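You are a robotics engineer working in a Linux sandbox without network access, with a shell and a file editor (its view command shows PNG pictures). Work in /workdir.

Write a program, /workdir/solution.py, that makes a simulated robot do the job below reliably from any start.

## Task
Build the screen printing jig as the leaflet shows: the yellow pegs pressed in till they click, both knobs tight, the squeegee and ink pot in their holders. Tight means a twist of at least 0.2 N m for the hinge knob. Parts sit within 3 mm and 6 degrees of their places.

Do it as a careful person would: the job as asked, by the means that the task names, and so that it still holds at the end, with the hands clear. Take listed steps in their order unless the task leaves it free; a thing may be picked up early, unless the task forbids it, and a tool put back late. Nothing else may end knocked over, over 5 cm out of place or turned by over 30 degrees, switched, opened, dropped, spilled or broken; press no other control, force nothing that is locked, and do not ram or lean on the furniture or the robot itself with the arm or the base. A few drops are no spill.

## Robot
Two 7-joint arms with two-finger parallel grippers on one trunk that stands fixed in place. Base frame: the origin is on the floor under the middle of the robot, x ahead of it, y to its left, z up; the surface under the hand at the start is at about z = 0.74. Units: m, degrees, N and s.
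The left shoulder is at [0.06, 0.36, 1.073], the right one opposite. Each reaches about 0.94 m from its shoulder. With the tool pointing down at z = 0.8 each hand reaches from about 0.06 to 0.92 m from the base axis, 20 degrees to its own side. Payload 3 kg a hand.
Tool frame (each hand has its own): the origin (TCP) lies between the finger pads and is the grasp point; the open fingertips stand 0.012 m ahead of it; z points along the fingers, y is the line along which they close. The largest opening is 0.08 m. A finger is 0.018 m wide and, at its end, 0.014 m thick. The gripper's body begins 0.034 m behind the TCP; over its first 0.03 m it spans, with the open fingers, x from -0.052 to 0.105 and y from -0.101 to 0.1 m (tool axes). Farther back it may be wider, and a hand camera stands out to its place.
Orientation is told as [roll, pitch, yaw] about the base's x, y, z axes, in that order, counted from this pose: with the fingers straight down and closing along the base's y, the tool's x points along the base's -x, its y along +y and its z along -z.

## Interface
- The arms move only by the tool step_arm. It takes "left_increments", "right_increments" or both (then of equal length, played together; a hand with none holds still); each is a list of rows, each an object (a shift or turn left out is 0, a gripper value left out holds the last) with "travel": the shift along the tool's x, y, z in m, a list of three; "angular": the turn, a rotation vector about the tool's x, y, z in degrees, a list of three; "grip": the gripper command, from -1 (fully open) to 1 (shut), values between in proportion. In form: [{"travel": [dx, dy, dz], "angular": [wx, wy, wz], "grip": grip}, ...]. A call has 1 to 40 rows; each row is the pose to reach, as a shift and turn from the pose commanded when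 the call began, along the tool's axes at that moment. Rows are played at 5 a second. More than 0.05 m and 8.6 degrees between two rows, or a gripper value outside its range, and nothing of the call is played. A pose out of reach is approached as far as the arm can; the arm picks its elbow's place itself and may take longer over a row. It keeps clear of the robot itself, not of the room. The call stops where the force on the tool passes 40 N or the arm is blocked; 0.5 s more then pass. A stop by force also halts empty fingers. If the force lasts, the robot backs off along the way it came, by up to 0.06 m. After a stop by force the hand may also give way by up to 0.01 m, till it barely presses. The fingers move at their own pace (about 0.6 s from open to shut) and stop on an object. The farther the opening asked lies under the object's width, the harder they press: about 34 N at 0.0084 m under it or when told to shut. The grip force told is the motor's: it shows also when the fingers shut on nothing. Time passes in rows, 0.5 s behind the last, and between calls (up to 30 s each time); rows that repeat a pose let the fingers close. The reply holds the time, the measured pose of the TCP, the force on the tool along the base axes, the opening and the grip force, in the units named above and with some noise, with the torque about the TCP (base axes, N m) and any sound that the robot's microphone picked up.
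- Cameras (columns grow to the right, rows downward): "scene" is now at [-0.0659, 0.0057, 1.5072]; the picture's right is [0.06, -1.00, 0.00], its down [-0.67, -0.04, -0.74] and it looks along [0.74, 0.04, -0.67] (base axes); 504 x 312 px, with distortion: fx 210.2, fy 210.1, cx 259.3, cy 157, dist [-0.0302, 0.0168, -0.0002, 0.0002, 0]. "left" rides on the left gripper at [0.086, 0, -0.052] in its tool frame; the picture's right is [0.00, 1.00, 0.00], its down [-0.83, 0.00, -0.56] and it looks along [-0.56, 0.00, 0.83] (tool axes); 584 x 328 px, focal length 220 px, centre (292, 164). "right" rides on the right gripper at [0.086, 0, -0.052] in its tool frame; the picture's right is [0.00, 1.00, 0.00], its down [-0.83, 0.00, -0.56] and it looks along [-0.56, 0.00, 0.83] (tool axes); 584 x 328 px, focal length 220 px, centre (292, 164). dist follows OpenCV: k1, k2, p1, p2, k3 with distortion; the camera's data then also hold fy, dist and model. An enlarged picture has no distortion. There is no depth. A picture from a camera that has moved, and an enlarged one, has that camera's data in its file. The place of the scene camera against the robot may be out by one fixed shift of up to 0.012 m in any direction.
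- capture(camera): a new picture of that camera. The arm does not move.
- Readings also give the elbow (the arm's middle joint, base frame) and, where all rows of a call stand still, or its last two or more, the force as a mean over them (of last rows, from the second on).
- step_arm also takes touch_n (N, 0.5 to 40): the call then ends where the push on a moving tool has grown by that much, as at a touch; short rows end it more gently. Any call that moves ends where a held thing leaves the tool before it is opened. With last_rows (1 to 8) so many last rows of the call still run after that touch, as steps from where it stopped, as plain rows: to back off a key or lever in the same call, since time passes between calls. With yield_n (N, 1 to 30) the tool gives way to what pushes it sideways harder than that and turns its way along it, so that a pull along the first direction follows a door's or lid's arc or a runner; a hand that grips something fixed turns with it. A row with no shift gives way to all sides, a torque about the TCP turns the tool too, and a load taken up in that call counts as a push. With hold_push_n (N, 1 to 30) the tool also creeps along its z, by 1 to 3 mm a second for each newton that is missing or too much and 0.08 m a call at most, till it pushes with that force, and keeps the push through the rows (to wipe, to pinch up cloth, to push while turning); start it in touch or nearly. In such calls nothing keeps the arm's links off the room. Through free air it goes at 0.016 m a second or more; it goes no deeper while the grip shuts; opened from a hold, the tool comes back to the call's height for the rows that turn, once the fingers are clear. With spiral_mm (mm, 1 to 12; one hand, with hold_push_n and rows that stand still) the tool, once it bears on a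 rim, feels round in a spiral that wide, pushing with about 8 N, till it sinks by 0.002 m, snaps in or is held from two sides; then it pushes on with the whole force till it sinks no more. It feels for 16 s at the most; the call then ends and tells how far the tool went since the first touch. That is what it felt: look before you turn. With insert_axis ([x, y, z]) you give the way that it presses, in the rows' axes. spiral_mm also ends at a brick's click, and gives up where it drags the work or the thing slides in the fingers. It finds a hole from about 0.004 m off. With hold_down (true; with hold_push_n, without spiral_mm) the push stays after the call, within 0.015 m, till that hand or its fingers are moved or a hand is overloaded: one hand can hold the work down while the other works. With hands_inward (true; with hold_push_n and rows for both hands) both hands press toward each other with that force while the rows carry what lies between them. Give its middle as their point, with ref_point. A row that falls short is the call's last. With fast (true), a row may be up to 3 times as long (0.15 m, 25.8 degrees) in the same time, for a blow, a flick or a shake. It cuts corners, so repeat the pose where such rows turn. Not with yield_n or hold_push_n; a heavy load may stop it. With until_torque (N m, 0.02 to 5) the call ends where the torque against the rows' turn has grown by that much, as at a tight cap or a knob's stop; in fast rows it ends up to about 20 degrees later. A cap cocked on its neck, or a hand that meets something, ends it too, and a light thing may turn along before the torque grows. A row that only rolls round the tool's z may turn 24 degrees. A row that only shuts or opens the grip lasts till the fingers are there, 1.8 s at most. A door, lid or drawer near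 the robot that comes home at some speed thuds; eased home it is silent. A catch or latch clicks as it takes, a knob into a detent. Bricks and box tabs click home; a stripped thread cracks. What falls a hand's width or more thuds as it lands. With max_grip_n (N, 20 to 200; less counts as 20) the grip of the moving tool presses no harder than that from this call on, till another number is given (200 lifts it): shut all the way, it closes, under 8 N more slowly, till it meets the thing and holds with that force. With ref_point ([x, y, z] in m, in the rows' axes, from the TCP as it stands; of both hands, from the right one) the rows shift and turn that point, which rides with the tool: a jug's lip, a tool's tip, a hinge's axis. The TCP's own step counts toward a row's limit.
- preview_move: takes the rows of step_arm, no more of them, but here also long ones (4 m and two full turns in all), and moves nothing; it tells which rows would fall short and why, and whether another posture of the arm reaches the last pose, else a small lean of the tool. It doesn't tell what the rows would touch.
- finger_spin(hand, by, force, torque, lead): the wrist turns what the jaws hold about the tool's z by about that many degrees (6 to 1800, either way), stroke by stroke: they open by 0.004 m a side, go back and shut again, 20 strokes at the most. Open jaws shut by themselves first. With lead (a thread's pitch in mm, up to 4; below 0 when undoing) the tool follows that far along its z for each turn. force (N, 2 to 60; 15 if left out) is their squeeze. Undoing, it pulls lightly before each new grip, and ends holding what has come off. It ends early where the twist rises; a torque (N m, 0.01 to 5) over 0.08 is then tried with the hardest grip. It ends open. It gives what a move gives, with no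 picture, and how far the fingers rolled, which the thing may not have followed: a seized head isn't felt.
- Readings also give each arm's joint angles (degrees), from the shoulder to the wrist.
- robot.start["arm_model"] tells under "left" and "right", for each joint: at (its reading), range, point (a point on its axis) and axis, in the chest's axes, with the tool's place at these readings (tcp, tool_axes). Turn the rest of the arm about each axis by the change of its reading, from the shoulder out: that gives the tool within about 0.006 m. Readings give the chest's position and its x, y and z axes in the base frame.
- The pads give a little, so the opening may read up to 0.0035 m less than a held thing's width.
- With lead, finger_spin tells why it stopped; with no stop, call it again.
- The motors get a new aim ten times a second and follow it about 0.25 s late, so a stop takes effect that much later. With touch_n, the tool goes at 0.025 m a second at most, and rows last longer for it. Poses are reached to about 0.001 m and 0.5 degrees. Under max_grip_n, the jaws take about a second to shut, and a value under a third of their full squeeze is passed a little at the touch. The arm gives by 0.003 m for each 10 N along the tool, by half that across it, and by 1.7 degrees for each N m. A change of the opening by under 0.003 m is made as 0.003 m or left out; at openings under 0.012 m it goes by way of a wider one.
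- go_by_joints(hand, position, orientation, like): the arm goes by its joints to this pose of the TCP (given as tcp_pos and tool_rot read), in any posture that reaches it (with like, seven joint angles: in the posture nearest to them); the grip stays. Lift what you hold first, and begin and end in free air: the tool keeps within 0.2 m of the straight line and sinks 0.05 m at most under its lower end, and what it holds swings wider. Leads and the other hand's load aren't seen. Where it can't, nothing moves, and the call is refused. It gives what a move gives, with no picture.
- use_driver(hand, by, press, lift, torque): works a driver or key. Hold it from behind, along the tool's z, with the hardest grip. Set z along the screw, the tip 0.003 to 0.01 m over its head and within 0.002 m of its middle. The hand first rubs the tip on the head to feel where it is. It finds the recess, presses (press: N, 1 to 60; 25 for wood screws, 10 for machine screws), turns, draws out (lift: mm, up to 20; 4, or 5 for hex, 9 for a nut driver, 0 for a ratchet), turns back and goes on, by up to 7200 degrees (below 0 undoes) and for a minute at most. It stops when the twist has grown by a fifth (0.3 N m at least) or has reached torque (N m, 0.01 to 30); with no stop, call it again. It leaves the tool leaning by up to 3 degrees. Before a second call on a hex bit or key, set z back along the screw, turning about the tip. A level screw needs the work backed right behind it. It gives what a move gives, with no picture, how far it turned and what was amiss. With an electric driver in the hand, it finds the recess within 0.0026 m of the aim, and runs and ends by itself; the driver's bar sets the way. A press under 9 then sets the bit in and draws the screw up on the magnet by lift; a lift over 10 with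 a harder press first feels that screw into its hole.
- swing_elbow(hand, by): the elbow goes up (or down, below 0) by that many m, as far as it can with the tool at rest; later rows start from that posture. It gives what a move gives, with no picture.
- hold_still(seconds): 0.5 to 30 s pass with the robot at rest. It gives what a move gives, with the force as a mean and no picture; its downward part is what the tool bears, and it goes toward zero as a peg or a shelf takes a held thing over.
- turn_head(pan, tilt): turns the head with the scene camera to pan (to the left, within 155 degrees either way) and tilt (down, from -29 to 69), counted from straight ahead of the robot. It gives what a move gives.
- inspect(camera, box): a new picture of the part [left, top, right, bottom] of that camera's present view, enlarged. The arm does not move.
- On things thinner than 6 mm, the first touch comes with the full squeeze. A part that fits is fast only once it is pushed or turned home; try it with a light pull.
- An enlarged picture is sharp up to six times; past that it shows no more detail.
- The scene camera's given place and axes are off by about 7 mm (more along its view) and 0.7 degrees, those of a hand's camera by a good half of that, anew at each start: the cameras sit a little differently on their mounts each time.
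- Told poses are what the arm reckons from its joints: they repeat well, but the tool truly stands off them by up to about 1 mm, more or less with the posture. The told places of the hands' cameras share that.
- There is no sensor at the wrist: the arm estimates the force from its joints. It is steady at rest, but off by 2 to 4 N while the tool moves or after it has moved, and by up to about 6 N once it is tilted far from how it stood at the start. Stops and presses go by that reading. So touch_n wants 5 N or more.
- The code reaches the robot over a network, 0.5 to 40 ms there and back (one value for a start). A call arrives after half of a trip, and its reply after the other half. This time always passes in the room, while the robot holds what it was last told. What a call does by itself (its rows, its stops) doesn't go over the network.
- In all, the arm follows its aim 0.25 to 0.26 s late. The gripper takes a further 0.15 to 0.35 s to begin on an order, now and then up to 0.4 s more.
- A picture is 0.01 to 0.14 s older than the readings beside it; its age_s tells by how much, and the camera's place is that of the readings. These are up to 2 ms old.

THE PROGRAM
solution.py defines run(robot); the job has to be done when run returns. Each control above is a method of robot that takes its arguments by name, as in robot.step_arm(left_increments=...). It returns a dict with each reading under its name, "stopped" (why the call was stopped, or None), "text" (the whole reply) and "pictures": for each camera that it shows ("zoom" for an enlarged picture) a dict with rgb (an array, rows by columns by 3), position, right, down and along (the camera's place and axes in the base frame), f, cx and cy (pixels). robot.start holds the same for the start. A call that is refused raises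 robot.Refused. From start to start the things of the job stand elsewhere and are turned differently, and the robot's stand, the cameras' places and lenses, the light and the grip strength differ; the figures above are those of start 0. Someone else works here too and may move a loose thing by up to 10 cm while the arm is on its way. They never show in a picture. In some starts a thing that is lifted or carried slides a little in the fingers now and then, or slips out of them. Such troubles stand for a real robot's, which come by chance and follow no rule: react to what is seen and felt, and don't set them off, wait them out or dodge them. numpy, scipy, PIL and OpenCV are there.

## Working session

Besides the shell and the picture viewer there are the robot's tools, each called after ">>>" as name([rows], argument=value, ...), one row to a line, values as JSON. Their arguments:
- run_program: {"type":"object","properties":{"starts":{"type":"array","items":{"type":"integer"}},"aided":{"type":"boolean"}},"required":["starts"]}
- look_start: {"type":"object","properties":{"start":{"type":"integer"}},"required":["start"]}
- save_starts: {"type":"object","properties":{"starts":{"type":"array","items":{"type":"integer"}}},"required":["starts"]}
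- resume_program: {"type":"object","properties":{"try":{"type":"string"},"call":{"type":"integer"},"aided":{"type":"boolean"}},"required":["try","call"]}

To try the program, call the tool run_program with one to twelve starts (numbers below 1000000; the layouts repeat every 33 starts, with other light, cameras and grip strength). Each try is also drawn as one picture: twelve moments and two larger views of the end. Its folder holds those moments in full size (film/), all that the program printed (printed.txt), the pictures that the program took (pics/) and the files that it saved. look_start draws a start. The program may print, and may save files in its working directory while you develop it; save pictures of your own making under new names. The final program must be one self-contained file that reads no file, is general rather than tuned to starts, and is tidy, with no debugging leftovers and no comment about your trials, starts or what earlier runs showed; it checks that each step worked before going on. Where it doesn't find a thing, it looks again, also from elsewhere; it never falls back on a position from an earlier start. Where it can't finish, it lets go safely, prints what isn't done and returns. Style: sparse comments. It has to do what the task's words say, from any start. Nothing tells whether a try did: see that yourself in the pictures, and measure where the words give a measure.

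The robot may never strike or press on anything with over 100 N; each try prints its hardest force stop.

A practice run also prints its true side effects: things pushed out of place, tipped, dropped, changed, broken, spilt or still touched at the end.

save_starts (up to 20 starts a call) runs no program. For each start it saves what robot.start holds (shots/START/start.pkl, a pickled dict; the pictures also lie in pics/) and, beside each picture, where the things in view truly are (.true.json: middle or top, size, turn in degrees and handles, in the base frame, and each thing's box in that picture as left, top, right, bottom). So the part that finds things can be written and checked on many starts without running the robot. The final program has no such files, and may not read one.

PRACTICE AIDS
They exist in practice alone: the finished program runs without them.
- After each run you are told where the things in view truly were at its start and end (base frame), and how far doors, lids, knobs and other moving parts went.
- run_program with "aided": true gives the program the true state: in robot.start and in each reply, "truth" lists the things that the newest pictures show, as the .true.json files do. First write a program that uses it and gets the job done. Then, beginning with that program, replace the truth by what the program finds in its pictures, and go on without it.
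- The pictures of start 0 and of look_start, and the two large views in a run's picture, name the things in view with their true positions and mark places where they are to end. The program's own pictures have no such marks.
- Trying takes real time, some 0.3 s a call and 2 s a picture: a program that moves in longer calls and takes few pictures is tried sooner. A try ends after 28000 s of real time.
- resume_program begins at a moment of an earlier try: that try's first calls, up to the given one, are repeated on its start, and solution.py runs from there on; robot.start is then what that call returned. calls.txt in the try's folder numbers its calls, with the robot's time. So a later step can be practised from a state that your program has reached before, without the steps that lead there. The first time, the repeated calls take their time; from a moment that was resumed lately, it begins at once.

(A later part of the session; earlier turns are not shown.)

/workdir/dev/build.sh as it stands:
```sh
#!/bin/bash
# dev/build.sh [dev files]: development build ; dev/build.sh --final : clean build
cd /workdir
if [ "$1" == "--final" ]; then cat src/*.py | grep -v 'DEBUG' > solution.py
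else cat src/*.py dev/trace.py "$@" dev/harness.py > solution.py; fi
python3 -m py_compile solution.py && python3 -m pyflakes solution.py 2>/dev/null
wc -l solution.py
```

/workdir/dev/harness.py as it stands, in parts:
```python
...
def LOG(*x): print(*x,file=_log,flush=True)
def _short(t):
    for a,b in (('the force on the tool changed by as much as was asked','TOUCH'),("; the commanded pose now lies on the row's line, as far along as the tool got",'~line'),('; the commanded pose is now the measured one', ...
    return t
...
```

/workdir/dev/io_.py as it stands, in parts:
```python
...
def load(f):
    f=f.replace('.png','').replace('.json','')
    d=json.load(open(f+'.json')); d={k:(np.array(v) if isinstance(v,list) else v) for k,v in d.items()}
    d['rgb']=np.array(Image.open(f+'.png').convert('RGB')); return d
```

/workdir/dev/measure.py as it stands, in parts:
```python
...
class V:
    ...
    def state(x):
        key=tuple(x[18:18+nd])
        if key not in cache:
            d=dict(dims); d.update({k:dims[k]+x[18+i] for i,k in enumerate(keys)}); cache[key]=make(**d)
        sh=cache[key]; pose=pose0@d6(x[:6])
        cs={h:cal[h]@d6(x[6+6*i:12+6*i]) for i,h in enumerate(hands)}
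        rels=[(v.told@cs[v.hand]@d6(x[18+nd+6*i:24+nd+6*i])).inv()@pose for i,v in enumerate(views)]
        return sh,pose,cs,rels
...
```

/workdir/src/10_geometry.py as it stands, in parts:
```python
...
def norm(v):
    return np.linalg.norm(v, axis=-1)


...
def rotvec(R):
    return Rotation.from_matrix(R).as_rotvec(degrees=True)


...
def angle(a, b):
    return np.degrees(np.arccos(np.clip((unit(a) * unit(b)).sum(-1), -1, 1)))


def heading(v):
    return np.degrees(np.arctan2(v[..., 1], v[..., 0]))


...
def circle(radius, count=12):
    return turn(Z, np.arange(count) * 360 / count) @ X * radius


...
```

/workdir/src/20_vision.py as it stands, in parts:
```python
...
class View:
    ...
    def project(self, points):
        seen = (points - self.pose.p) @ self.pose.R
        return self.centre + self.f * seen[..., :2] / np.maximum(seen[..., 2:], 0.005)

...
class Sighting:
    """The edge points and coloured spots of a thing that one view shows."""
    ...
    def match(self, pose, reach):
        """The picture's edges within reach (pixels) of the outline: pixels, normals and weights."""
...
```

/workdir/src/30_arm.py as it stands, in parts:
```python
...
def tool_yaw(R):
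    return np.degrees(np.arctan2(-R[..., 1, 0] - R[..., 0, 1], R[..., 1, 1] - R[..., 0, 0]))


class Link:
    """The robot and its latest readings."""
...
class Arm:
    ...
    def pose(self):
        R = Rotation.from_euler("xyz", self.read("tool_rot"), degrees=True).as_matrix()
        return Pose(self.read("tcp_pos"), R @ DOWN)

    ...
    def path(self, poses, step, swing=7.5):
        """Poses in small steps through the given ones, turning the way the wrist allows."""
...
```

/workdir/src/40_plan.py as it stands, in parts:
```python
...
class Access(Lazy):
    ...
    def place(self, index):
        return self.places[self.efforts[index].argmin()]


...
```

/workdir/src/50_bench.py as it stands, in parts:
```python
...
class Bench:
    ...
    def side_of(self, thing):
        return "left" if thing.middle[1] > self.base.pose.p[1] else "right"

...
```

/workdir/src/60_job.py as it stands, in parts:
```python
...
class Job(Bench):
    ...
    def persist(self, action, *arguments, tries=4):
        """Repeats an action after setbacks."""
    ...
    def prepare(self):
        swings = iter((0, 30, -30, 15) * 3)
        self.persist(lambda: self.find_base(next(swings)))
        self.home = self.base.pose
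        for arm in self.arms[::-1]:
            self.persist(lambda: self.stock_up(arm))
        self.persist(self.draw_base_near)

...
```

```bash
cd /workdir; cat > dev/trace.py <<'EOF'


# ---- dev tracing
import os as _os, pickle as _pk, time as _time, resource as _res
cv2.setNumThreads(1)
_ev=open('ev.txt','w'); _os.makedirs('ov',exist_ok=True); _os.makedirs('st',exist_ok=True)
_J=[None]; _depth=[0]; _last=[None]
_NAMES={'screen bumper':BUMPER,'register peg':PEG,'hinge shim':SHIM,'keeper plate':KEEPER,'hinge block':BLOCK,'tag platen':PLATEN,'hinge knob':KNOB,'sealed ink pot':POT,'tag screen':SCREEN,'tag squeegee':SQUEEGEE,'printing jig base':BASE}
def _n(): return _J[0].link.robot.n if _J[0] else 0
def EV(*x):
    t=_J[0].link.state['time_s'] if _J[0] else 0
    print(f'{_n()} t{t:.0f}'+' '*_depth[0],*x,file=_ev,flush=True); LOG('##',*x)
def _v(v,k=1,d=1): return '['+' '.join(f'{x*k:.{d}f}' for x in v)+']'
def _err(t):
    T=_J[0].link.robot.truth if _J[0] else None
    c=[x for x in (T or []) if _NAMES.get(x['name']) is t.kind]
    if not c: return ''
    m=t.middle
    if t.kind is BASE: m=t.pose.p+(0,0,0.016)
    e=min([(m-x['centre']) for x in c],key=norm)
    return ' e'+_v(e,1000) if norm(e)<0.03 else ''
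def _d(x):
    if isinstance(x,Arm): return x.side[0].upper()
    if isinstance(x,Kind): return x.name
    if isinstance(x,Thing): return f'{x.kind.name}{_v(x.middle,1000)} y{heading(x.pose.R[:,0 if x.pose.R[2,2]>.7 or x.kind.period else 2]):.1f} t{angle(x.pose.R[:,2],Z):.1f} s{x.score:.2f}'+_err(x)
    if isinstance(x,Seat): return 'seat'+_v(x.pose.p,1000,0)
    if isinstance(x,Plan):
        if not x.route: return 'NOPLAN'
        T=x.place@x.grasp
        return f'{_d(x.arm)} {x.route} c{x.cost:.1f} w{x.width*1000:.0f} tilt{angle(T.R[:,2],-Z):.0f} at{_v(x.grasp.p,1000,0)} z{_v(x.grasp.R[:,2])}'
    if isinstance(x,Pose): return f'{_v(x.p,1000)} yaw{tool_yaw(x.R):.0f} tilt{angle(x.R[:,2],-Z):.0f}'
    if isinstance(x,View): return ''
    if isinstance(x,(list,tuple)): return ' '.join(_d(y) for y in x)
    if isinstance(x,np.ndarray): return _v(x,1000,0) if x.ndim==1 else ''
    if isinstance(x,float): return f'{x:.3f}'
    return '' if x is None else str(x)[:60]
def _overlay(name,views,things,crop=None):
    ims=[]
    for v in views:
        s=1.5 if v.size[0]<700 else 0.8
        im=cv2.resize(v.rgb,None,fx=s,fy=s,interpolation=cv2.INTER_CUBIC)
        for t in things:
            S=Sighting(v,t.kind,t.pose)
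            for q in v.project(t.pose@S.points): cv2.circle(im,(int((q[0]+.5)*s*16-8),int((q[1]+.5)*s*16-8)),12,(255,0,255),-1,cv2.LINE_AA,4)
        ims.append(im)
    w=max(i.shape[1] for i in ims)
    cv2.imwrite(f'ov/{_n():04d}_{name}.jpg',np.vstack([np.pad(i,((0,0),(0,w-i.shape[1]),(0,0))) for i in ims])[...,::-1],[cv2.IMWRITE_JPEG_QUALITY,85])
_refine=refine
def refine(views,*a,**k):
    t=_refine(views,*a,**k); _last[0]=(views,t); return t
def _wrap(cls,name,after=None,quiet=False):
    f=getattr(cls,name,None)
    if f is None: return
    def g(self,*a,**k):
        if isinstance(self,Bench): _J[0]=self
        if not quiet: EV('>',name,_d(self) if isinstance(self,Arm) else '',_d(a))
        _depth[0]+=1; t0=_time.process_time()
        try: r=f(self,*a,**k)
        except Setback as e:
            _depth[0]-=1
            if not getattr(e,'seen',0):
                e.seen=1; EV('!',name,e,_d(_last[0][1]) if _last[0] else '')
                if _last[0]: _overlay('fail_'+name,_last[0][0],[_last[0][1]])
            raise
        finally: pass
        _depth[0]-=1; dt=_time.process_time()-t0
        note=after(self,a,r) if after else None
        if note is not None or quiet: EV('=',name,note if note is not None else _d(r),f'cpu{dt:.0f}'*(dt>3))
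        return r
    setattr(cls,name,g)
def _fit(tag):
    def h(self,a,r):
        views,t=_last[0]; _overlay(tag,views,[t]); return _d(t)
    return h
def _hand(self,a,r):
    views,t=_last[0]; _overlay('hand',views,[t]); L=a[0].load
    return _d(t)+' in '+_v(L.pose.p,1000)+_v(rotvec(L.pose.R))
def _stock(self,a,r): return '\n      '+'\n      '.join(_d(t) for t in self.loose if self.side_of(t)==a[0].side)
def _exam(self,a,r):
    if r[0]: _overlay('exam',r[1],[r[0]])
    return _d(r[0])
def _cal(self,a,r): return _d(self.base)+' '+' '.join(_v(x.lens_error.p,1000)+_v(rotvec(x.lens_error.R),1,2) for x in self.arms)
def _ret(self,a,r): return _d(r)
_ALL={k:v for k,v in globals().items() if isinstance(v,Kind)}; _ALL.update({'T'+k:v for k,v in TRAYS.items()})
_ALL.update({f'S{k.name}{i}':s for k,ss in STEPS.items() for i,s in enumerate(ss)})
class _P(_pk.Pickler):
    def persistent_id(s,o):
        if isinstance(o,Link): return 'LINK'
        if isinstance(o,(Kind,Seat)): return next(k for k,v in _ALL.items() if v is o)
    def reducer_override(s,o):
        return NotImplemented
def _plain(o):
    if isinstance(o,Link): return ('@','LINK')
    if isinstance(o,(Kind,Seat)): return ('@',next(k for k,v in _ALL.items() if v is o))
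    if isinstance(o,(Pose,Thing,Load,Arm)): return ('#',type(o).__name__,{k:_plain(v) for k,v in o.__dict__.items()})
    if isinstance(o,dict): return ('D',[(_plain(k),_plain(v)) for k,v in o.items()])
    if isinstance(o,(list,tuple,set)): return ('L',type(o).__name__,[_plain(v) for v in o])
    return ('=',o)
def _rich(o,link):
    if o[0]=='@': return link if o[1]=='LINK' else _ALL[o[1]]
    if o[0]=='#':
        x=object.__new__(globals()[o[1]]); x.__dict__.update({k:_rich(v,link) for k,v in o[2].items()}); return x
    if o[0]=='D': return {_rich(k,link):_rich(v,link) for k,v in o[1]}
    if o[0]=='L': return {'list':list,'tuple':tuple,'set':set}[o[1]](_rich(v,link) for v in o[2])
    return o[1]
def _snap(job):
    _pk.dump((_plain(job.__dict__),{k:v for k,v in job.link.state.items() if k not in('pictures','truth')}),open(f'st/{_n()}.pkl','wb'))
def _restore(robot,path):
    job=object.__new__(Job); link=Link(robot); d,state=_pk.load(open(path,'rb')); link.state={**state,**link.state}
    job.__dict__.update(_rich(d,link)); _J[0]=job; robot.n=int(_os.path.basename(path)[:-4]); return job
def _snapping(name):
    f=getattr(Job,name,None)
    if f is None: return
    def g(self,*a,**k):
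        _J[0]=self; _snap(self); EV('SNAP',name,_d(a),f'mem{_res.getrusage(0).ru_maxrss//1024}'); return f(self,*a,**k)
    setattr(Job,name,g)
for _name,_after,_q in (('find_base',_cal,0),('feel_base',_ret,1),('stock_up',_stock,0),('examine',_exam,1),('search',None,0),('follow_base',_fit('base'),1),
        ('look_in_hand',_hand,1),('pick',None,0),('grip',lambda s,a,r:f'w{a[0].width*1000:.1f} '+_d(_last[0][1]),1),('hand_over',None,0),('set_down',None,0),('line_up',_ret,1),
        ('insert',lambda s,a,r:f'{r} off'+_v(a[0].pose.p-a[2].p,1000),1),('verify',_fit('verify'),1),('recover',None,0),('rake',None,0),('tighten',None,0),('meeting',_ret,1),
        ('draw_base_near',None,0),('put_base_back',None,0),('press_home',None,0),('check',None,0)):
    _wrap(Job,_name,_after,_q)
_wrap(Arm,'press',lambda s,a,r:_d(a)+' '+_short(' '.join(l for l in r.split('\n') if not _re.match(r'(time_s|left_|right_|chest|head)',l)))[:200],1)
for _name in ('mount_one','tighten','draw_base_near','put_base_back'): _snapping(_name)
EOF
cat > dev/t_first.py <<'EOF'
def run(robot):
    j=Job(robot); _J[0]=j; j.last_seen=None
    j.prepare()
    for kind in (PEG,BUMPER,PLATEN):
        for _ in range(4*len(STEPS[kind])):
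            if any(s not in j.mounted for s in STEPS[kind]): j.persist(j.mount_one,kind,tries=2)
EOF
dev/build.sh dev/t_first.py
```

```text
2092 solution.py
```

>>> run_program(starts=[0,2,3,7], aided=true)

```text
start 0: the program ran to its end; ended at 529 s after 258 calls; force stops 0; side effects: none; picture: runs/013_start0/film.png
truly, at the start (base frame, m): printing jig base middle [0.732, 0.05, 0.771], turned -90.0 degrees; screen bumper middle [0.697, -0.305, 0.761], turned 44.0 degrees; tag platen middle [0.837, -0.389, 0.755], turned -44.0 degrees; hinge shim middle [0.667, 0.469, 0.758], turned 94.0 degrees; hinge block middle [0.632, 0.407, 0.759], turned -89.0 degrees; keeper plate middle [0.633, 0.354, 0.759], turned -89.0 degrees; hinge shim middle [0.627, -0.356, 0.752], turned 115.0 degrees; hinge block middle [0.629, -0.251, 0.759], turned -94.0 degrees; keeper plate middle [0.633, -0.198, 0.759], turned -94.0 degrees; tag screen middle [0.873, 0.39, 0.756], turned -173.0 degrees; tag squeegee middle [0.858, -0.257, 0.757], turned 60.0 degrees; sealed ink pot middle [0.635, 0.235, 0.77], turned -89.0 degrees; register peg middle [0.731, -0.144, 0.763], turned -94.0 degrees; register peg middle [0.691, -0.2, 0.755], turned -155.0 degrees; register peg middle [0.767, -0.225, 0.755], turned 49.0 degrees; hinge knob middle [0.634, 0.295, 0.757], turned -89.0 degrees
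truly, at the end (base frame, m): printing jig base middle [0.662, 0.051, 0.771], turned -90.0 degrees; screen bumper middle [0.554, 0.051, 0.759], turned 40.0 degrees; tag platen middle [0.64, 0.051, 0.762], turned -90.0 degrees; hinge shim middle [0.667, 0.469, 0.758], turned 94.0 degrees; hinge block middle [0.632, 0.407, 0.759], turned -89.0 degrees; keeper plate middle [0.633, 0.354, 0.759], turned -89.0 degrees; hinge block middle [0.629, -0.251, 0.759], turned -94.0 degrees; keeper plate middle [0.633, -0.198, 0.759], turned -94.0 degrees; tag screen middle [0.873, 0.39, 0.756], turned -173.0 degrees; tag squeegee middle [0.858, -0.257, 0.757], turned 60.0 degrees; sealed ink pot middle [0.635, 0.235, 0.77], turned -89.0 degrees; register peg middle [0.679, 0.087, 0.758], turned -94.0 degrees; register peg middle [0.573, 0.051, 0.758], turned -160.0 degrees; register peg middle [0.599, 0.087, 0.758], turned -57.0 degrees; hinge knob middle [0.634, 0.295, 0.757], turned -89.0 degrees; hinge knob middle [0.662, -0.128, 0.757], turned -95.0 degrees
Setback: the peg is not where it was.

start 2: the program ran to its end; ended at 425 s after 203 calls; force stops 0; side effects: tp stop1 is still touched; picture: runs/013_start2/film.png
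truly, at the start (base frame, m): printing jig base middle [0.732, 0.0, 0.771], turned -90.0 degrees; screen bumper middle [0.732, -0.371, 0.761], turned 93.0 degrees; tag platen middle [0.795, -0.434, 0.755], turned 100.0 degrees; hinge shim middle [0.662, 0.422, 0.759], turned -86.0 degrees; hinge block middle [0.661, 0.163, 0.759], turned -174.0 degrees; keeper plate middle [0.637, 0.297, 0.751], turned 0.0 degrees; hinge shim middle [0.627, -0.351, 0.76], turned -90.0 degrees; hinge block middle [0.624, -0.425, 0.759], turned -158.0 degrees; keeper plate middle [0.627, -0.245, 0.759], turned -90.0 degrees; tag screen middle [0.801, 0.295, 0.756], turned -90.0 degrees; tag squeegee middle [0.797, -0.173, 0.775], turned -170.0 degrees; sealed ink pot middle [0.742, 0.43, 0.77], turned 72.0 degrees; register peg middle [0.722, -0.185, 0.763], turned -90.0 degrees; register peg middle [0.667, -0.315, 0.755], turned -54.0 degrees; register peg middle [0.722, -0.285, 0.763], turned -90.0 degrees; hinge knob middle [0.703, 0.159, 0.757], turned 4.0 degrees
truly, at the end (base frame, m): printing jig base middle [0.673, 0.001, 0.771], turned -89.0 degrees; screen bumper middle [0.73, -0.371, 0.761], turned 93.0 degrees; tag platen middle [0.794, -0.434, 0.755], turned 100.0 degrees; hinge shim middle [0.662, 0.422, 0.759], turned -86.0 degrees; hinge block middle [0.661, 0.163, 0.759], turned -174.0 degrees; keeper plate middle [0.637, 0.297, 0.751], turned 0.0 degrees; hinge shim middle [0.626, -0.351, 0.76], turned -90.0 degrees; hinge block middle [0.623, -0.425, 0.759], turned -158.0 degrees; keeper plate middle [0.626, -0.245, 0.759], turned -90.0 degrees; tag screen middle [0.801, 0.295, 0.756], turned -90.0 degrees; tag squeegee middle [0.796, -0.173, 0.775], turned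 -170.0 degrees; sealed ink pot middle [0.742, 0.43, 0.77], turned 72.0 degrees; register peg middle [0.61, 0.037, 0.758], turned -85.0 degrees; register peg middle [0.68, 0.016, 0.892], turned -123.0 degrees; register peg middle [0.69, 0.038, 0.759], turned 35.0 degrees; hinge knob middle [0.703, 0.159, 0.757], turned 4.0 degrees
Setback: the base is not where it was.
Setback: the right arm was stopped on its way.
Setback: the right arm was stopped on its way.
ant in ((150, 10), (40, 24))]
             ~~~~~~~~~~~~~~^^^^^^^^^^^^^^^^^^^^^^^^^^^^^^^^^^^^^^^^^^^^^^^^^^
  File "solution.py", line 1346, in view_from
    self.travel(arm, arm.vantage(point, distance, side_on, slant), WIDE_OPEN)
    ~~~~~~~~~~~^^^^^^^^^^^^^^^^^^^^^^^^^^^^^^^^^^^^^^^^^^^^^^^^^^^^^^^^^^^^^^
  File "solution.py", line 1332, in travel
    self.park(self.other(arm))
    ~~~~~~~~~^^^^^^^^^^^^^^^^^
  File "solution.py", line 1327, in park
    self.travel(arm, rest, alone=False)
    ~~~~~~~~~~~^^^^^^^^^^^^^^^^^^^^^^^^
  File "solution.py", line 1343, in travel
    raise Setback(f"the {arm.side} arm was stopped on its way")
<run_path>.Setback: the right arm was stopped on its way

start 3: the program ran to its end; ended at 434 s after 206 calls; force stops 0; side effects: none; picture: runs/013_start3/film.png
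truly, at the start (base frame, m): printing jig base middle [0.732, -0.1, 0.771], turned -90.0 degrees; screen bumper middle [0.753, -0.421, 0.761], turned -37.0 degrees; tag platen middle [0.816, -0.527, 0.755], turned -122.0 degrees; hinge shim middle [0.629, 0.329, 0.754], turned -116.0 degrees; hinge block middle [0.632, 0.249, 0.759], turned -91.0 degrees; keeper plate middle [0.631, 0.196, 0.759], turned -91.0 degrees; hinge shim middle [0.627, -0.451, 0.76], turned -90.0 degrees; hinge block middle [0.638, -0.387, 0.759], turned -72.0 degrees; keeper plate middle [0.682, -0.27, 0.751], turned -22.0 degrees; tag screen middle [0.805, 0.185, 0.756], turned -91.0 degrees; tag squeegee middle [0.869, -0.39, 0.757], turned -65.0 degrees; sealed ink pot middle [0.645, 0.07, 0.77], turned -173.0 degrees; register peg middle [0.76, -0.266, 0.755], turned 24.0 degrees; register peg middle [0.689, -0.481, 0.755], turned -115.0 degrees; register peg middle [0.695, -0.407, 0.755], turned -169.0 degrees; hinge knob middle [0.631, 0.137, 0.757], turned -91.0 degrees
truly, at the end (base frame, m): printing jig base middle [0.65, -0.102, 0.771], turned -90.0 degrees; screen bumper middle [0.753, -0.421, 0.761], turned -37.0 degrees; tag platen middle [0.816, -0.527, 0.755], turned -122.0 degrees; hinge shim middle [0.629, 0.329, 0.754], turned -116.0 degrees; hinge block middle [0.632, 0.249, 0.759], turned -91.0 degrees; keeper plate middle [0.631, 0.196, 0.759], turned -91.0 degrees; hinge shim middle [0.627, -0.451, 0.76], turned -90.0 degrees; hinge block middle [0.638, -0.387, 0.759], turned -72.0 degrees; keeper plate middle [0.682, -0.27, 0.751], turned -22.0 degrees; tag screen middle [0.805, 0.185, 0.756], turned -91.0 degrees; tag squeegee middle [0.869, -0.39, 0.757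], turned -65.0 degrees; sealed ink pot middle [0.645, 0.07, 0.77], turned -173.0 degrees; register peg middle [0.587, -0.066, 0.758], turned 159.0 degrees; register peg middle [0.667, -0.065, 0.758], turned 55.0 degrees; register peg middle [0.787, 0.084, 0.755], turned 161.0 degrees; hinge knob middle [0.631, 0.137, 0.757], turned -91.0 degrees
Setback: the fingers did not get the peg.
Setback: the peg is not where it was.
Setback: the peg has gone from its place.
line 2052, in run
    if any(s not in j.mounted for s in STEPS[kind]): j.persist(j.mount_one,kind,tries=2)
                                                     ~~~~~~~~~^^^^^^^^^^^^^^^^^^^^^^^^^^
  File "solution.py", line 1840, in persist
    return action(*arguments)
  File "solution.py", line 2038, in g
    _J[0]=self; _snap(self); EV('SNAP',name,_d(a),f'mem{_res.getrusage(0).ru_maxrss//1024}'); return f(self,*a,**k)
                                                                                                     ~^^^^^^^^^^^^^
  File "solution.py", line 1825, in mount_one
    raise Setback(f"the {kind.name} has gone from its place")
<run_path>.Setback: the peg has gone from its place

start 7: the program ran to its end; ended at 763 s after 340 calls; force stops 0; side effects: none; picture: runs/013_start7/film.png
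truly, at the start (base frame, m): printing jig base middle [0.782, -0.15, 0.771], turned -90.0 degrees; screen bumper middle [0.804, -0.413, 0.761], turned -29.0 degrees; tag platen middle [0.853, -0.591, 0.755], turned 93.0 degrees; hinge shim middle [0.684, 0.262, 0.76], turned -90.0 degrees; hinge block middle [0.684, 0.209, 0.759], turned -90.0 degrees; keeper plate middle [0.684, 0.156, 0.759], turned -90.0 degrees; hinge shim middle [0.674, -0.506, 0.76], turned -88.0 degrees; hinge block middle [0.672, -0.453, 0.759], turned -88.0 degrees; keeper plate middle [0.738, -0.584, 0.751], turned 25.0 degrees; tag screen middle [0.853, 0.127, 0.756], turned -90.0 degrees; tag squeegee middle [0.918, -0.44, 0.775], turned 111.0 degrees; sealed ink pot middle [0.681, 0.012, 0.77], turned 127.0 degrees; register peg middle [0.723, -0.338, 0.755], turned -42.0 degrees; register peg middle [0.774, -0.526, 0.755], turned 15.0 degrees; register peg middle [0.812, -0.522, 0.755], turned -27.0 degrees; hinge knob middle [0.705, 0.109, 0.757], turned -133.0 degrees
truly, at the end (base frame, m): printing jig base middle [0.674, -0.137, 0.771], turned -89.0 degrees; hinge shim middle [0.684, 0.262, 0.76], turned -90.0 degrees; hinge block middle [0.684, 0.209, 0.759], turned -90.0 degrees; keeper plate middle [0.684, 0.156, 0.759], turned -90.0 degrees; hinge block middle [0.672, -0.453, 0.759], turned -88.0 degrees; tag screen middle [0.853, 0.127, 0.756], turned -90.0 degrees; tag squeegee middle [0.918, -0.44, 0.775], turned 111.0 degrees; sealed ink pot middle [0.681, 0.012, 0.77], turned 127.0 degrees; register peg middle [0.736, -0.037, 0.762], turned -42.0 degrees; register peg middle [0.691, -0.1, 0.758], turned -86.0 degrees; hinge knob middle [0.705, 0.109, 0.757],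 turned -133.0 degrees; hinge knob middle [0.801, -0.32, 0.757], turned -105.0 degrees; screen board middle [0.799, 0.147, 0.748], turned -90.0 degrees; printing jig leaflet middle [1.1, -0.176, 0.873], turned -94.0 degrees; small yellow t-shirt middle [0.746, 0.458, 0.775], its own corners (two of the hem, then the upper outer ends) [[0.669, 0.451, 0.745], [0.741, 0.461, 0.745], [0.797, 0.357, 0.745], [0.692, 0.533, 0.745]], the middle of its top edge [0.831, 0.434, 0.749], 21% lying open; jig fittings board middle [0.787, -0.446, 0.755], turned -88.0 degrees
Setback: the base is not where it was.
Setback: the peg is not seen in the fingers.
Setback: the right arm was stopped on its way.
Setback: the right arm was stopped on its way.
^
  File "solution.py", line 1509, in search
    sweep(spot, swing)
    ~~~~~^^^^^^^^^^^^^
  File "solution.py", line 1498, in sweep
    views = [self.view_from(arm, point, 0.2, 0.33, side_on + swing, slant, 2) for side_on, slant in ((150, 10), (40, 24))]
             ~~~~~~~~~~~~~~^^^^^^^^^^^^^^^^^^^^^^^^^^^^^^^^^^^^^^^^^^^^^^^^^^
  File "solution.py", line 1346, in view_from
    self.travel(arm, arm.vantage(point, distance, side_on, slant), WIDE_OPEN)
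    ~~~~~~~~~~~^^^^^^^^^^^^^^^^^^^^^^^^^^^^^^^^^^^^^^^^^^^^^^^^^^^^^^^^^^^^^^
  File "solution.py", line 1343, in travel
    raise Setback(f"the {arm.side} arm was stopped on its way")
<run_path>.Setback: the right arm was stopped on its way
```

```bash
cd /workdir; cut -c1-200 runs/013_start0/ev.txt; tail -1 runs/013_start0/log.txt
```

```text
0 t0 > find_base  0
25 t55  = feel_base 0.755 
30 t72  = feel_base 0.755 
30 t72 = find_base base[731.8 49.8 773.0] y-0.2 t0.0 s0.89 e[-0.2 -0.2 0.0] [-1.9 -4.6 0.7][0.10 -0.09 0.52] [1.6 -0.4 4.0][0.16 0.09 0.48] 
30 t72 > stock_up  L
47 t91 = stock_up 
      screen[873.3 390.0 755.6] y-83.4 t0.1 s0.76 e[0.3 -0.0 -0.4]
      ink pot[634.9 235.1 769.8] y-3.8 t0.7 s0.75 e[-0.1 0.1 -0.2]
      shim[667.3 470.0 758.3] y4.3 t11.0 s0.86 e[0.3 1.0 0.3]
      keeper[632.9 354.2 758.8] y1.1 t1.9 s0.80 e[-0.1 0.2 -0.2]
      knob[633.8 295.5 756.9] y18.1 t2.2 s0.81 e[-0.2 0.5 -0.1]
      block[632.1 407.1 758.8] y0.9 t0.8 s0.75 e[0.1 0.1 -0.2] cpu10
47 t91 > stock_up  R
64 t119 = stock_up 
      platen[836.5 -388.3 755.8] y46.3 t0.5 s0.78 e[-0.5 0.7 0.8]
      shim[626.3 -355.7 752.1] y25.1 t0.8 s0.82 e[-0.7 0.3 0.1]
      keeper[632.7 -198.0 759.2] y176.2 t0.7 s0.85 e[-0.3 0.0 0.2]
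      peg[691.6 -200.2 756.1] y115.5 t87.7 s0.73 e[0.6 -0.2 1.1]
      peg[731.4 -144.3 764.1] y-2.3 t0.4 s0.87 e[0.4 -0.3 1.1]
      peg[766.6 -224.9 756.3] y-40.3 t95.0 s0.71 e[-0.4 0.1 1.3]
      bumper[696.9 -304.2 761.1] y3.6 t0.6 s0.90 e[-0.1 0.8 0.1]
      knob[662.6 -127.8 757.9] y10.0 t1.9 s0.77
      squeegee[857.6 -257.0 756.2] y60.2 t90.9 s0.73 e[-0.4 -0.0 -0.8]
      block[629.6 -251.2 760.0] y-3.8 t1.2 s0.68 e[0.6 -0.2 1.0] cpu17
64 t119 SNAP draw_base_near  mem314
64 t119 > draw_base_near  
67 t143  = follow_base base[731.9 49.8 773.0] y-0.2 t0.0 s0.89 e[-0.1 -0.2 0.0] 
75 t160  = follow_base base[661.8 51.0 773.0] y-0.3 t0.0 s0.85 e[-0.2 -0.0 0.0] 
75 t160 SNAP mount_one peg mem314
80 t176 = examine peg[730.7 -144.1 763.5] y0.5 t0.1 s0.90 e[-0.3 -0.1 0.5] 
80 t176 > pick  peg[730.7 -144.1 763.5] y0.5 t0.1 s0.90 e[-0.3 -0.1 0.5] R seat c0.1 w14 tilt0 at[-0 0 23] z[0.0 0.0 -1.0]  
85 t186  = grip w12.9 peg[730.6 -144.6 763.4] y-111.9 t0.3 s0.86 e[-1.4 0.4 0.4] 
90 t192  = look_in_hand peg[678.9 87.9 785.5] y-112.5 t3.5 s0.69 e[-0.1 -0.1 0.5] in [-0.8 0.0 22.9][179.9 -0.0 5.3] 
90 t192  = follow_base base[661.1 50.7 773.0] y-0.3 t0.0 s0.82 e[-0.9 -0.3 0.0] 
90 t192 = line_up [678.6 87.6 769.0] yaw67 tilt3 
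93 t201  = press 28 4 right joints allow a turn about the tool's z of: [160.0, -190.0] the right went: [-0.0002, -0.0005, -0.0068] heard: snap stopped in row 6: SANK~meas 
93 t201 = insert True off[0.2 -0.0 -0.8] 
97 t204  = follow_base base[661.2 50.6 773.0] y-0.3 t0.0 s0.89 e[-0.8 -0.4 0.0] 
97 t204 = verify peg[678.2 87.1 758.2] y-112.8 t0.5 s0.99 e[-0.8 0.1 0.2] 
97 t204 SNAP mount_one peg mem328
101 t212 = examine peg[766.6 -224.9 755.2] y-40.4 t90.1 s0.79 e[-0.4 0.1 0.2] 
101 t212 > pick  peg[766.6 -224.9 755.2] y-40.4 t90.1 s0.79 e[-0.4 0.1 0.2] R set down c6.3 w14 tilt0 at[7 0 16] z[-1.0 0.0 -0.0]  
104 t220 ! pick the peg is not where it was peg[766.6 -224.9 755.2] y-40.4 t90.1 s0.00
104 t220 > recover  
106 t223 SNAP mount_one peg mem441
110 t231 = examine peg[782.5 -273.1 756.1] y-71.8 t93.4 s0.89 e[-0.5 0.9 1.1] 
110 t231 > pick  peg[782.5 -273.1 756.1] y-71.8 t93.4 s0.89 e[-0.5 0.9 1.1] R hand over c4.1 w7 tilt3 at[8 0 -3] z[-1.0 0.0 -0.0]  
115 t244  = grip w5.8 peg[782.6 -273.8 756.1] y-72.6 t92.9 s0.66 e[-0.4 0.2 1.1] 
117 t246 > hand_over  R seat[-63 36 -9]
118 t246  = look_in_hand peg[782.4 -273.3 782.3] y-72.6 t89.8 s0.73 e[-0.6 -0.3 0.3] in [2.4 0.0 8.9][-0.0 93.0 0.0] 
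119 t246  = meeting [676.2 0.0 830.0] yaw-70 tilt47 
122 t253  = look_in_hand peg[672.3 15.8 834.8] y-70.1 t38.6 s0.61 e[0.3 -0.2 0.8] in [2.5 0.0 9.3][-0.0 94.3 0.0] 
127 t264  = grip w12.9 peg[671.9 15.9 834.2] y-70.1 t40.1 s0.95 e[-0.1 -0.1 0.2] 
134 t275  = look_in_hand peg[598.0 88.4 785.2] y-67.6 t2.6 s0.91 e[0.0 0.4 0.2] in [2.3 -0.0 24.9][0.0 -175.1 -0.0] 
134 t275  = follow_base base[661.5 50.9 773.0] y-0.4 t0.0 s0.75 e[-0.5 -0.1 0.0] 
134 t275 = line_up [598.8 87.7 771.1] yaw-68 tilt5 
137 t289  = press 28 4 left joints allow a turn about the tool's z of: [200.0, -200.0] the left went: [0.0006, -0.0006, -0.0079] heard: snap stopped in row 6: SANK~meas 
137 t289 = insert True off[0.2 0.3 -1.1] 
141 t292  = follow_base base[661.7 50.7 773.0] y-0.3 t0.0 s0.78 e[-0.3 -0.3 0.0] 
141 t292 = verify peg[599.0 87.6 758.4] y-67.8 t0.6 s0.98 e[0.0 0.6 0.4] 
141 t292 SNAP mount_one peg mem595
146 t305 = examine peg[691.0 -200.1 755.3] y115.7 t89.8 s0.87 e[-0.0 -0.1 0.3] 
146 t305 > pick  peg[691.0 -200.1 755.3] y115.7 t89.8 s0.87 e[-0.0 -0.1 0.3] R set down c7.8 w24 tilt0 at[-7 5 12] z[1.0 0.0 0.0]  
151 t315  = grip w23.1 peg[691.0 -200.2 755.3] y115.9 t90.1 s0.83 e[-0.0 -0.2 0.3] 
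153 t317 > set_down  R seat[-88 0 -9]
155 t332  = look_in_hand peg[616.1 -150.0 785.9] y-170.7 t89.7 s0.84 e[0.1 0.0 0.9] in [-4.7 -12.0 7.4][-69.2 -69.5 -69.2] 
159 t340 SNAP mount_one peg mem596
163 t347 = examine peg[615.9 -149.6 755.3] y-169.6 t89.9 s0.77 e[-0.1 0.4 0.3] 
163 t347 > pick  peg[615.9 -149.6 755.3] y-169.6 t89.9 s0.77 e[-0.1 0.4 0.3] L hand over c3.6 w7 tilt0 at[-7 0 -3] z[1.0 0.0 0.0]  
170 t364  = grip w5.8 peg[616.4 -150.0 755.3] y-170.2 t90.3 s0.82 e[0.4 1.0 0.3] 
172 t366 > hand_over  L seat[-88 0 -9]
173 t366  = look_in_hand peg[612.7 -151.0 783.4] y-170.9 t136.7 s0.59 e[-3.3 -0.0 2.4] in [-12.7 -0.3 -3.6][0.3 -43.6 1.6] 
174 t366  = meeting [676.2 0.0 868.4] yaw-69 tilt61 
176 t372  = look_in_hand peg[684.8 -13.9 884.0] y-69.6 t75.8 s0.56 e[-0.2 1.1 4.0] in [-12.7 -0.4 -3.4][0.3 -43.7 1.6] 
181 t383  = grip w12.6 peg[684.5 -15.4 883.4] y-69.6 t75.8 s0.28 e[-0.5 -1.4 3.4] 
188 t394  = look_in_hand peg[575.7 51.2 785.8] y158.8 t47.1 s1.00 e[-1.3 1.2 0.8] in [-7.1 0.7 22.8][-0.4 147.8 -1.6] 
188 t394  = follow_base base[660.8 51.2 773.1] y-0.4 t0.0 s0.81 e[-1.2 0.2 0.1] 
188 t394 = line_up  
188 t394 > set_down  R seat[-88 0 -9]
190 t402  = look_in_hand peg[615.4 -149.6 790.6] y80.0 t1.2 s0.91 e[-0.6 0.4 0.6] in [-7.0 0.7 22.9][-0.4 149.1 -1.6] 
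194 t411 SNAP mount_one peg mem596
198 t416 = examine peg[615.7 -148.4 760.3] y84.3 t0.2 s0.91 e[-0.3 0.6 0.3] 
198 t416 > pick  peg[615.7 -148.4 760.3] y84.3 t0.2 s0.91 e[-0.3 0.6 0.3] L seat c0.2 w14 tilt0 at[-0 0 23] z[0.0 0.0 -1.0]  
204 t432  = grip w12.6 peg[616.3 -148.7 760.3] y84.2 t0.6 s0.88 e[-2.7 0.3 0.3] 
209 t437  = look_in_hand peg[576.4 52.8 787.4] y44.6 t4.3 s0.62 e[2.4 1.8 3.4] in [2.9 0.2 22.1][-179.8 0.0 -6.3] 
209 t437  = follow_base base[661.6 50.3 773.0] y-0.3 t0.0 s0.96 e[-0.4 -0.7 0.0] 
209 t437 = line_up [569.8 47.8 767.9] yaw-135 tilt4 
212 t449  = press 28 4 left joints allow a turn about the tool's z of: [140.0, -260.0] the left went: [0.0009, 0.0037, -0.0106] heard: snap stopped in row 6: SANK~meas 
212 t449 = insert True off[2.3 2.9 1.8] 
216 t452  = follow_base base[661.6 50.4 773.0] y-0.3 t0.0 s0.80 e[-0.4 -0.6 0.0] 
216 t452 = verify peg[573.2 50.8 758.1] y44.8 t0.1 s0.99 e[0.2 -0.2 0.1] 
216 t452 SNAP mount_one bumper mem596
221 t466 = examine bumper[696.7 -304.6 761.3] y3.0 t0.1 s0.95 e[-0.3 0.4 0.3] 
221 t466 > pick  bumper[696.7 -304.6 761.3] y3.0 t0.1 s0.95 e[-0.3 0.4 0.3] R seat c0.1 w16 tilt0 at[-2 0 22] z[0.0 0.0 -1.0]  
226 t474  = grip w14.3 bumper[696.7 -304.0 761.3] y3.1 t0.5 s0.87 e[-0.3 0.0 0.3] 
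231 t480  = look_in_hand bumper[553.8 51.2 786.2] y0.2 t3.0 s0.88 e[0.8 0.2 -0.8] in [-3.9 0.1 22.8][-0.0 177.1 -0.0] 
231 t480  = follow_base base[661.0 50.8 773.0] y-0.4 t0.0 s0.79 e[-1.0 -0.2 0.0] 
231 t480 = line_up [550.2 51.4 769.0] yaw-0 tilt3 
234 t494  = press 8 3.500 right joints allow a turn about the tool's z of: [110.0, -280.0] the right went: [0.0028, -0.0009, -0.0087] stopped in row 6: SANK~meas 
234 t494 = insert True off[1.4 -1.2 -0.4] 
238 t497  = follow_base base[661.2 50.8 773.0] y-0.3 t0.0 s0.80 e[-0.8 -0.2 0.0] 
238 t497 = verify bumper[553.3 51.2 759.2] y-0.4 t0.8 s0.94 e[-0.7 0.2 0.2] 
238 t497 SNAP mount_one platen mem604
242 t505 = examine platen[836.9 -388.1 755.3] y46.2 t0.2 s0.87 e[-0.1 0.9 0.3] 
242 t505 > pick  platen[836.9 -388.1 755.3] y46.2 t0.2 s0.87 e[-0.1 0.9 0.3] R seat c0.2 w56 tilt7 at[0 0 15] z[-0.1 0.0 -1.0]  
247 t513  = grip w55.4 platen[836.7 -388.5 755.3] y-133.8 t0.2 s0.79 e[0.7 -0.5 0.3] 
252 t520  = look_in_hand platen[638.9 51.1 787.8] y179.9 t0.3 s0.93 e[-0.1 0.1 -0.2] in [1.2 -0.0 15.4][-179.5 -0.1 11.4] 
252 t520  = follow_base base[661.4 50.9 773.0] y-0.3 t0.0 s0.78 e[-0.6 -0.1 0.0] 
252 t520 = line_up [638.2 51.0 770.5] yaw-0 tilt7 
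254 t526 = insert True off[0.5 0.2 0.3] 
258 t529  = follow_base base[661.3 50.7 773.0] y-0.3 t0.0 s0.82 e[-0.7 -0.3 0.0] 
258 t529 = verify platen[639.0 51.1 762.4] y179.4 t0.2 s0.79 e[-1.0 0.1 0.4] 
real time 634.6722991466522
```

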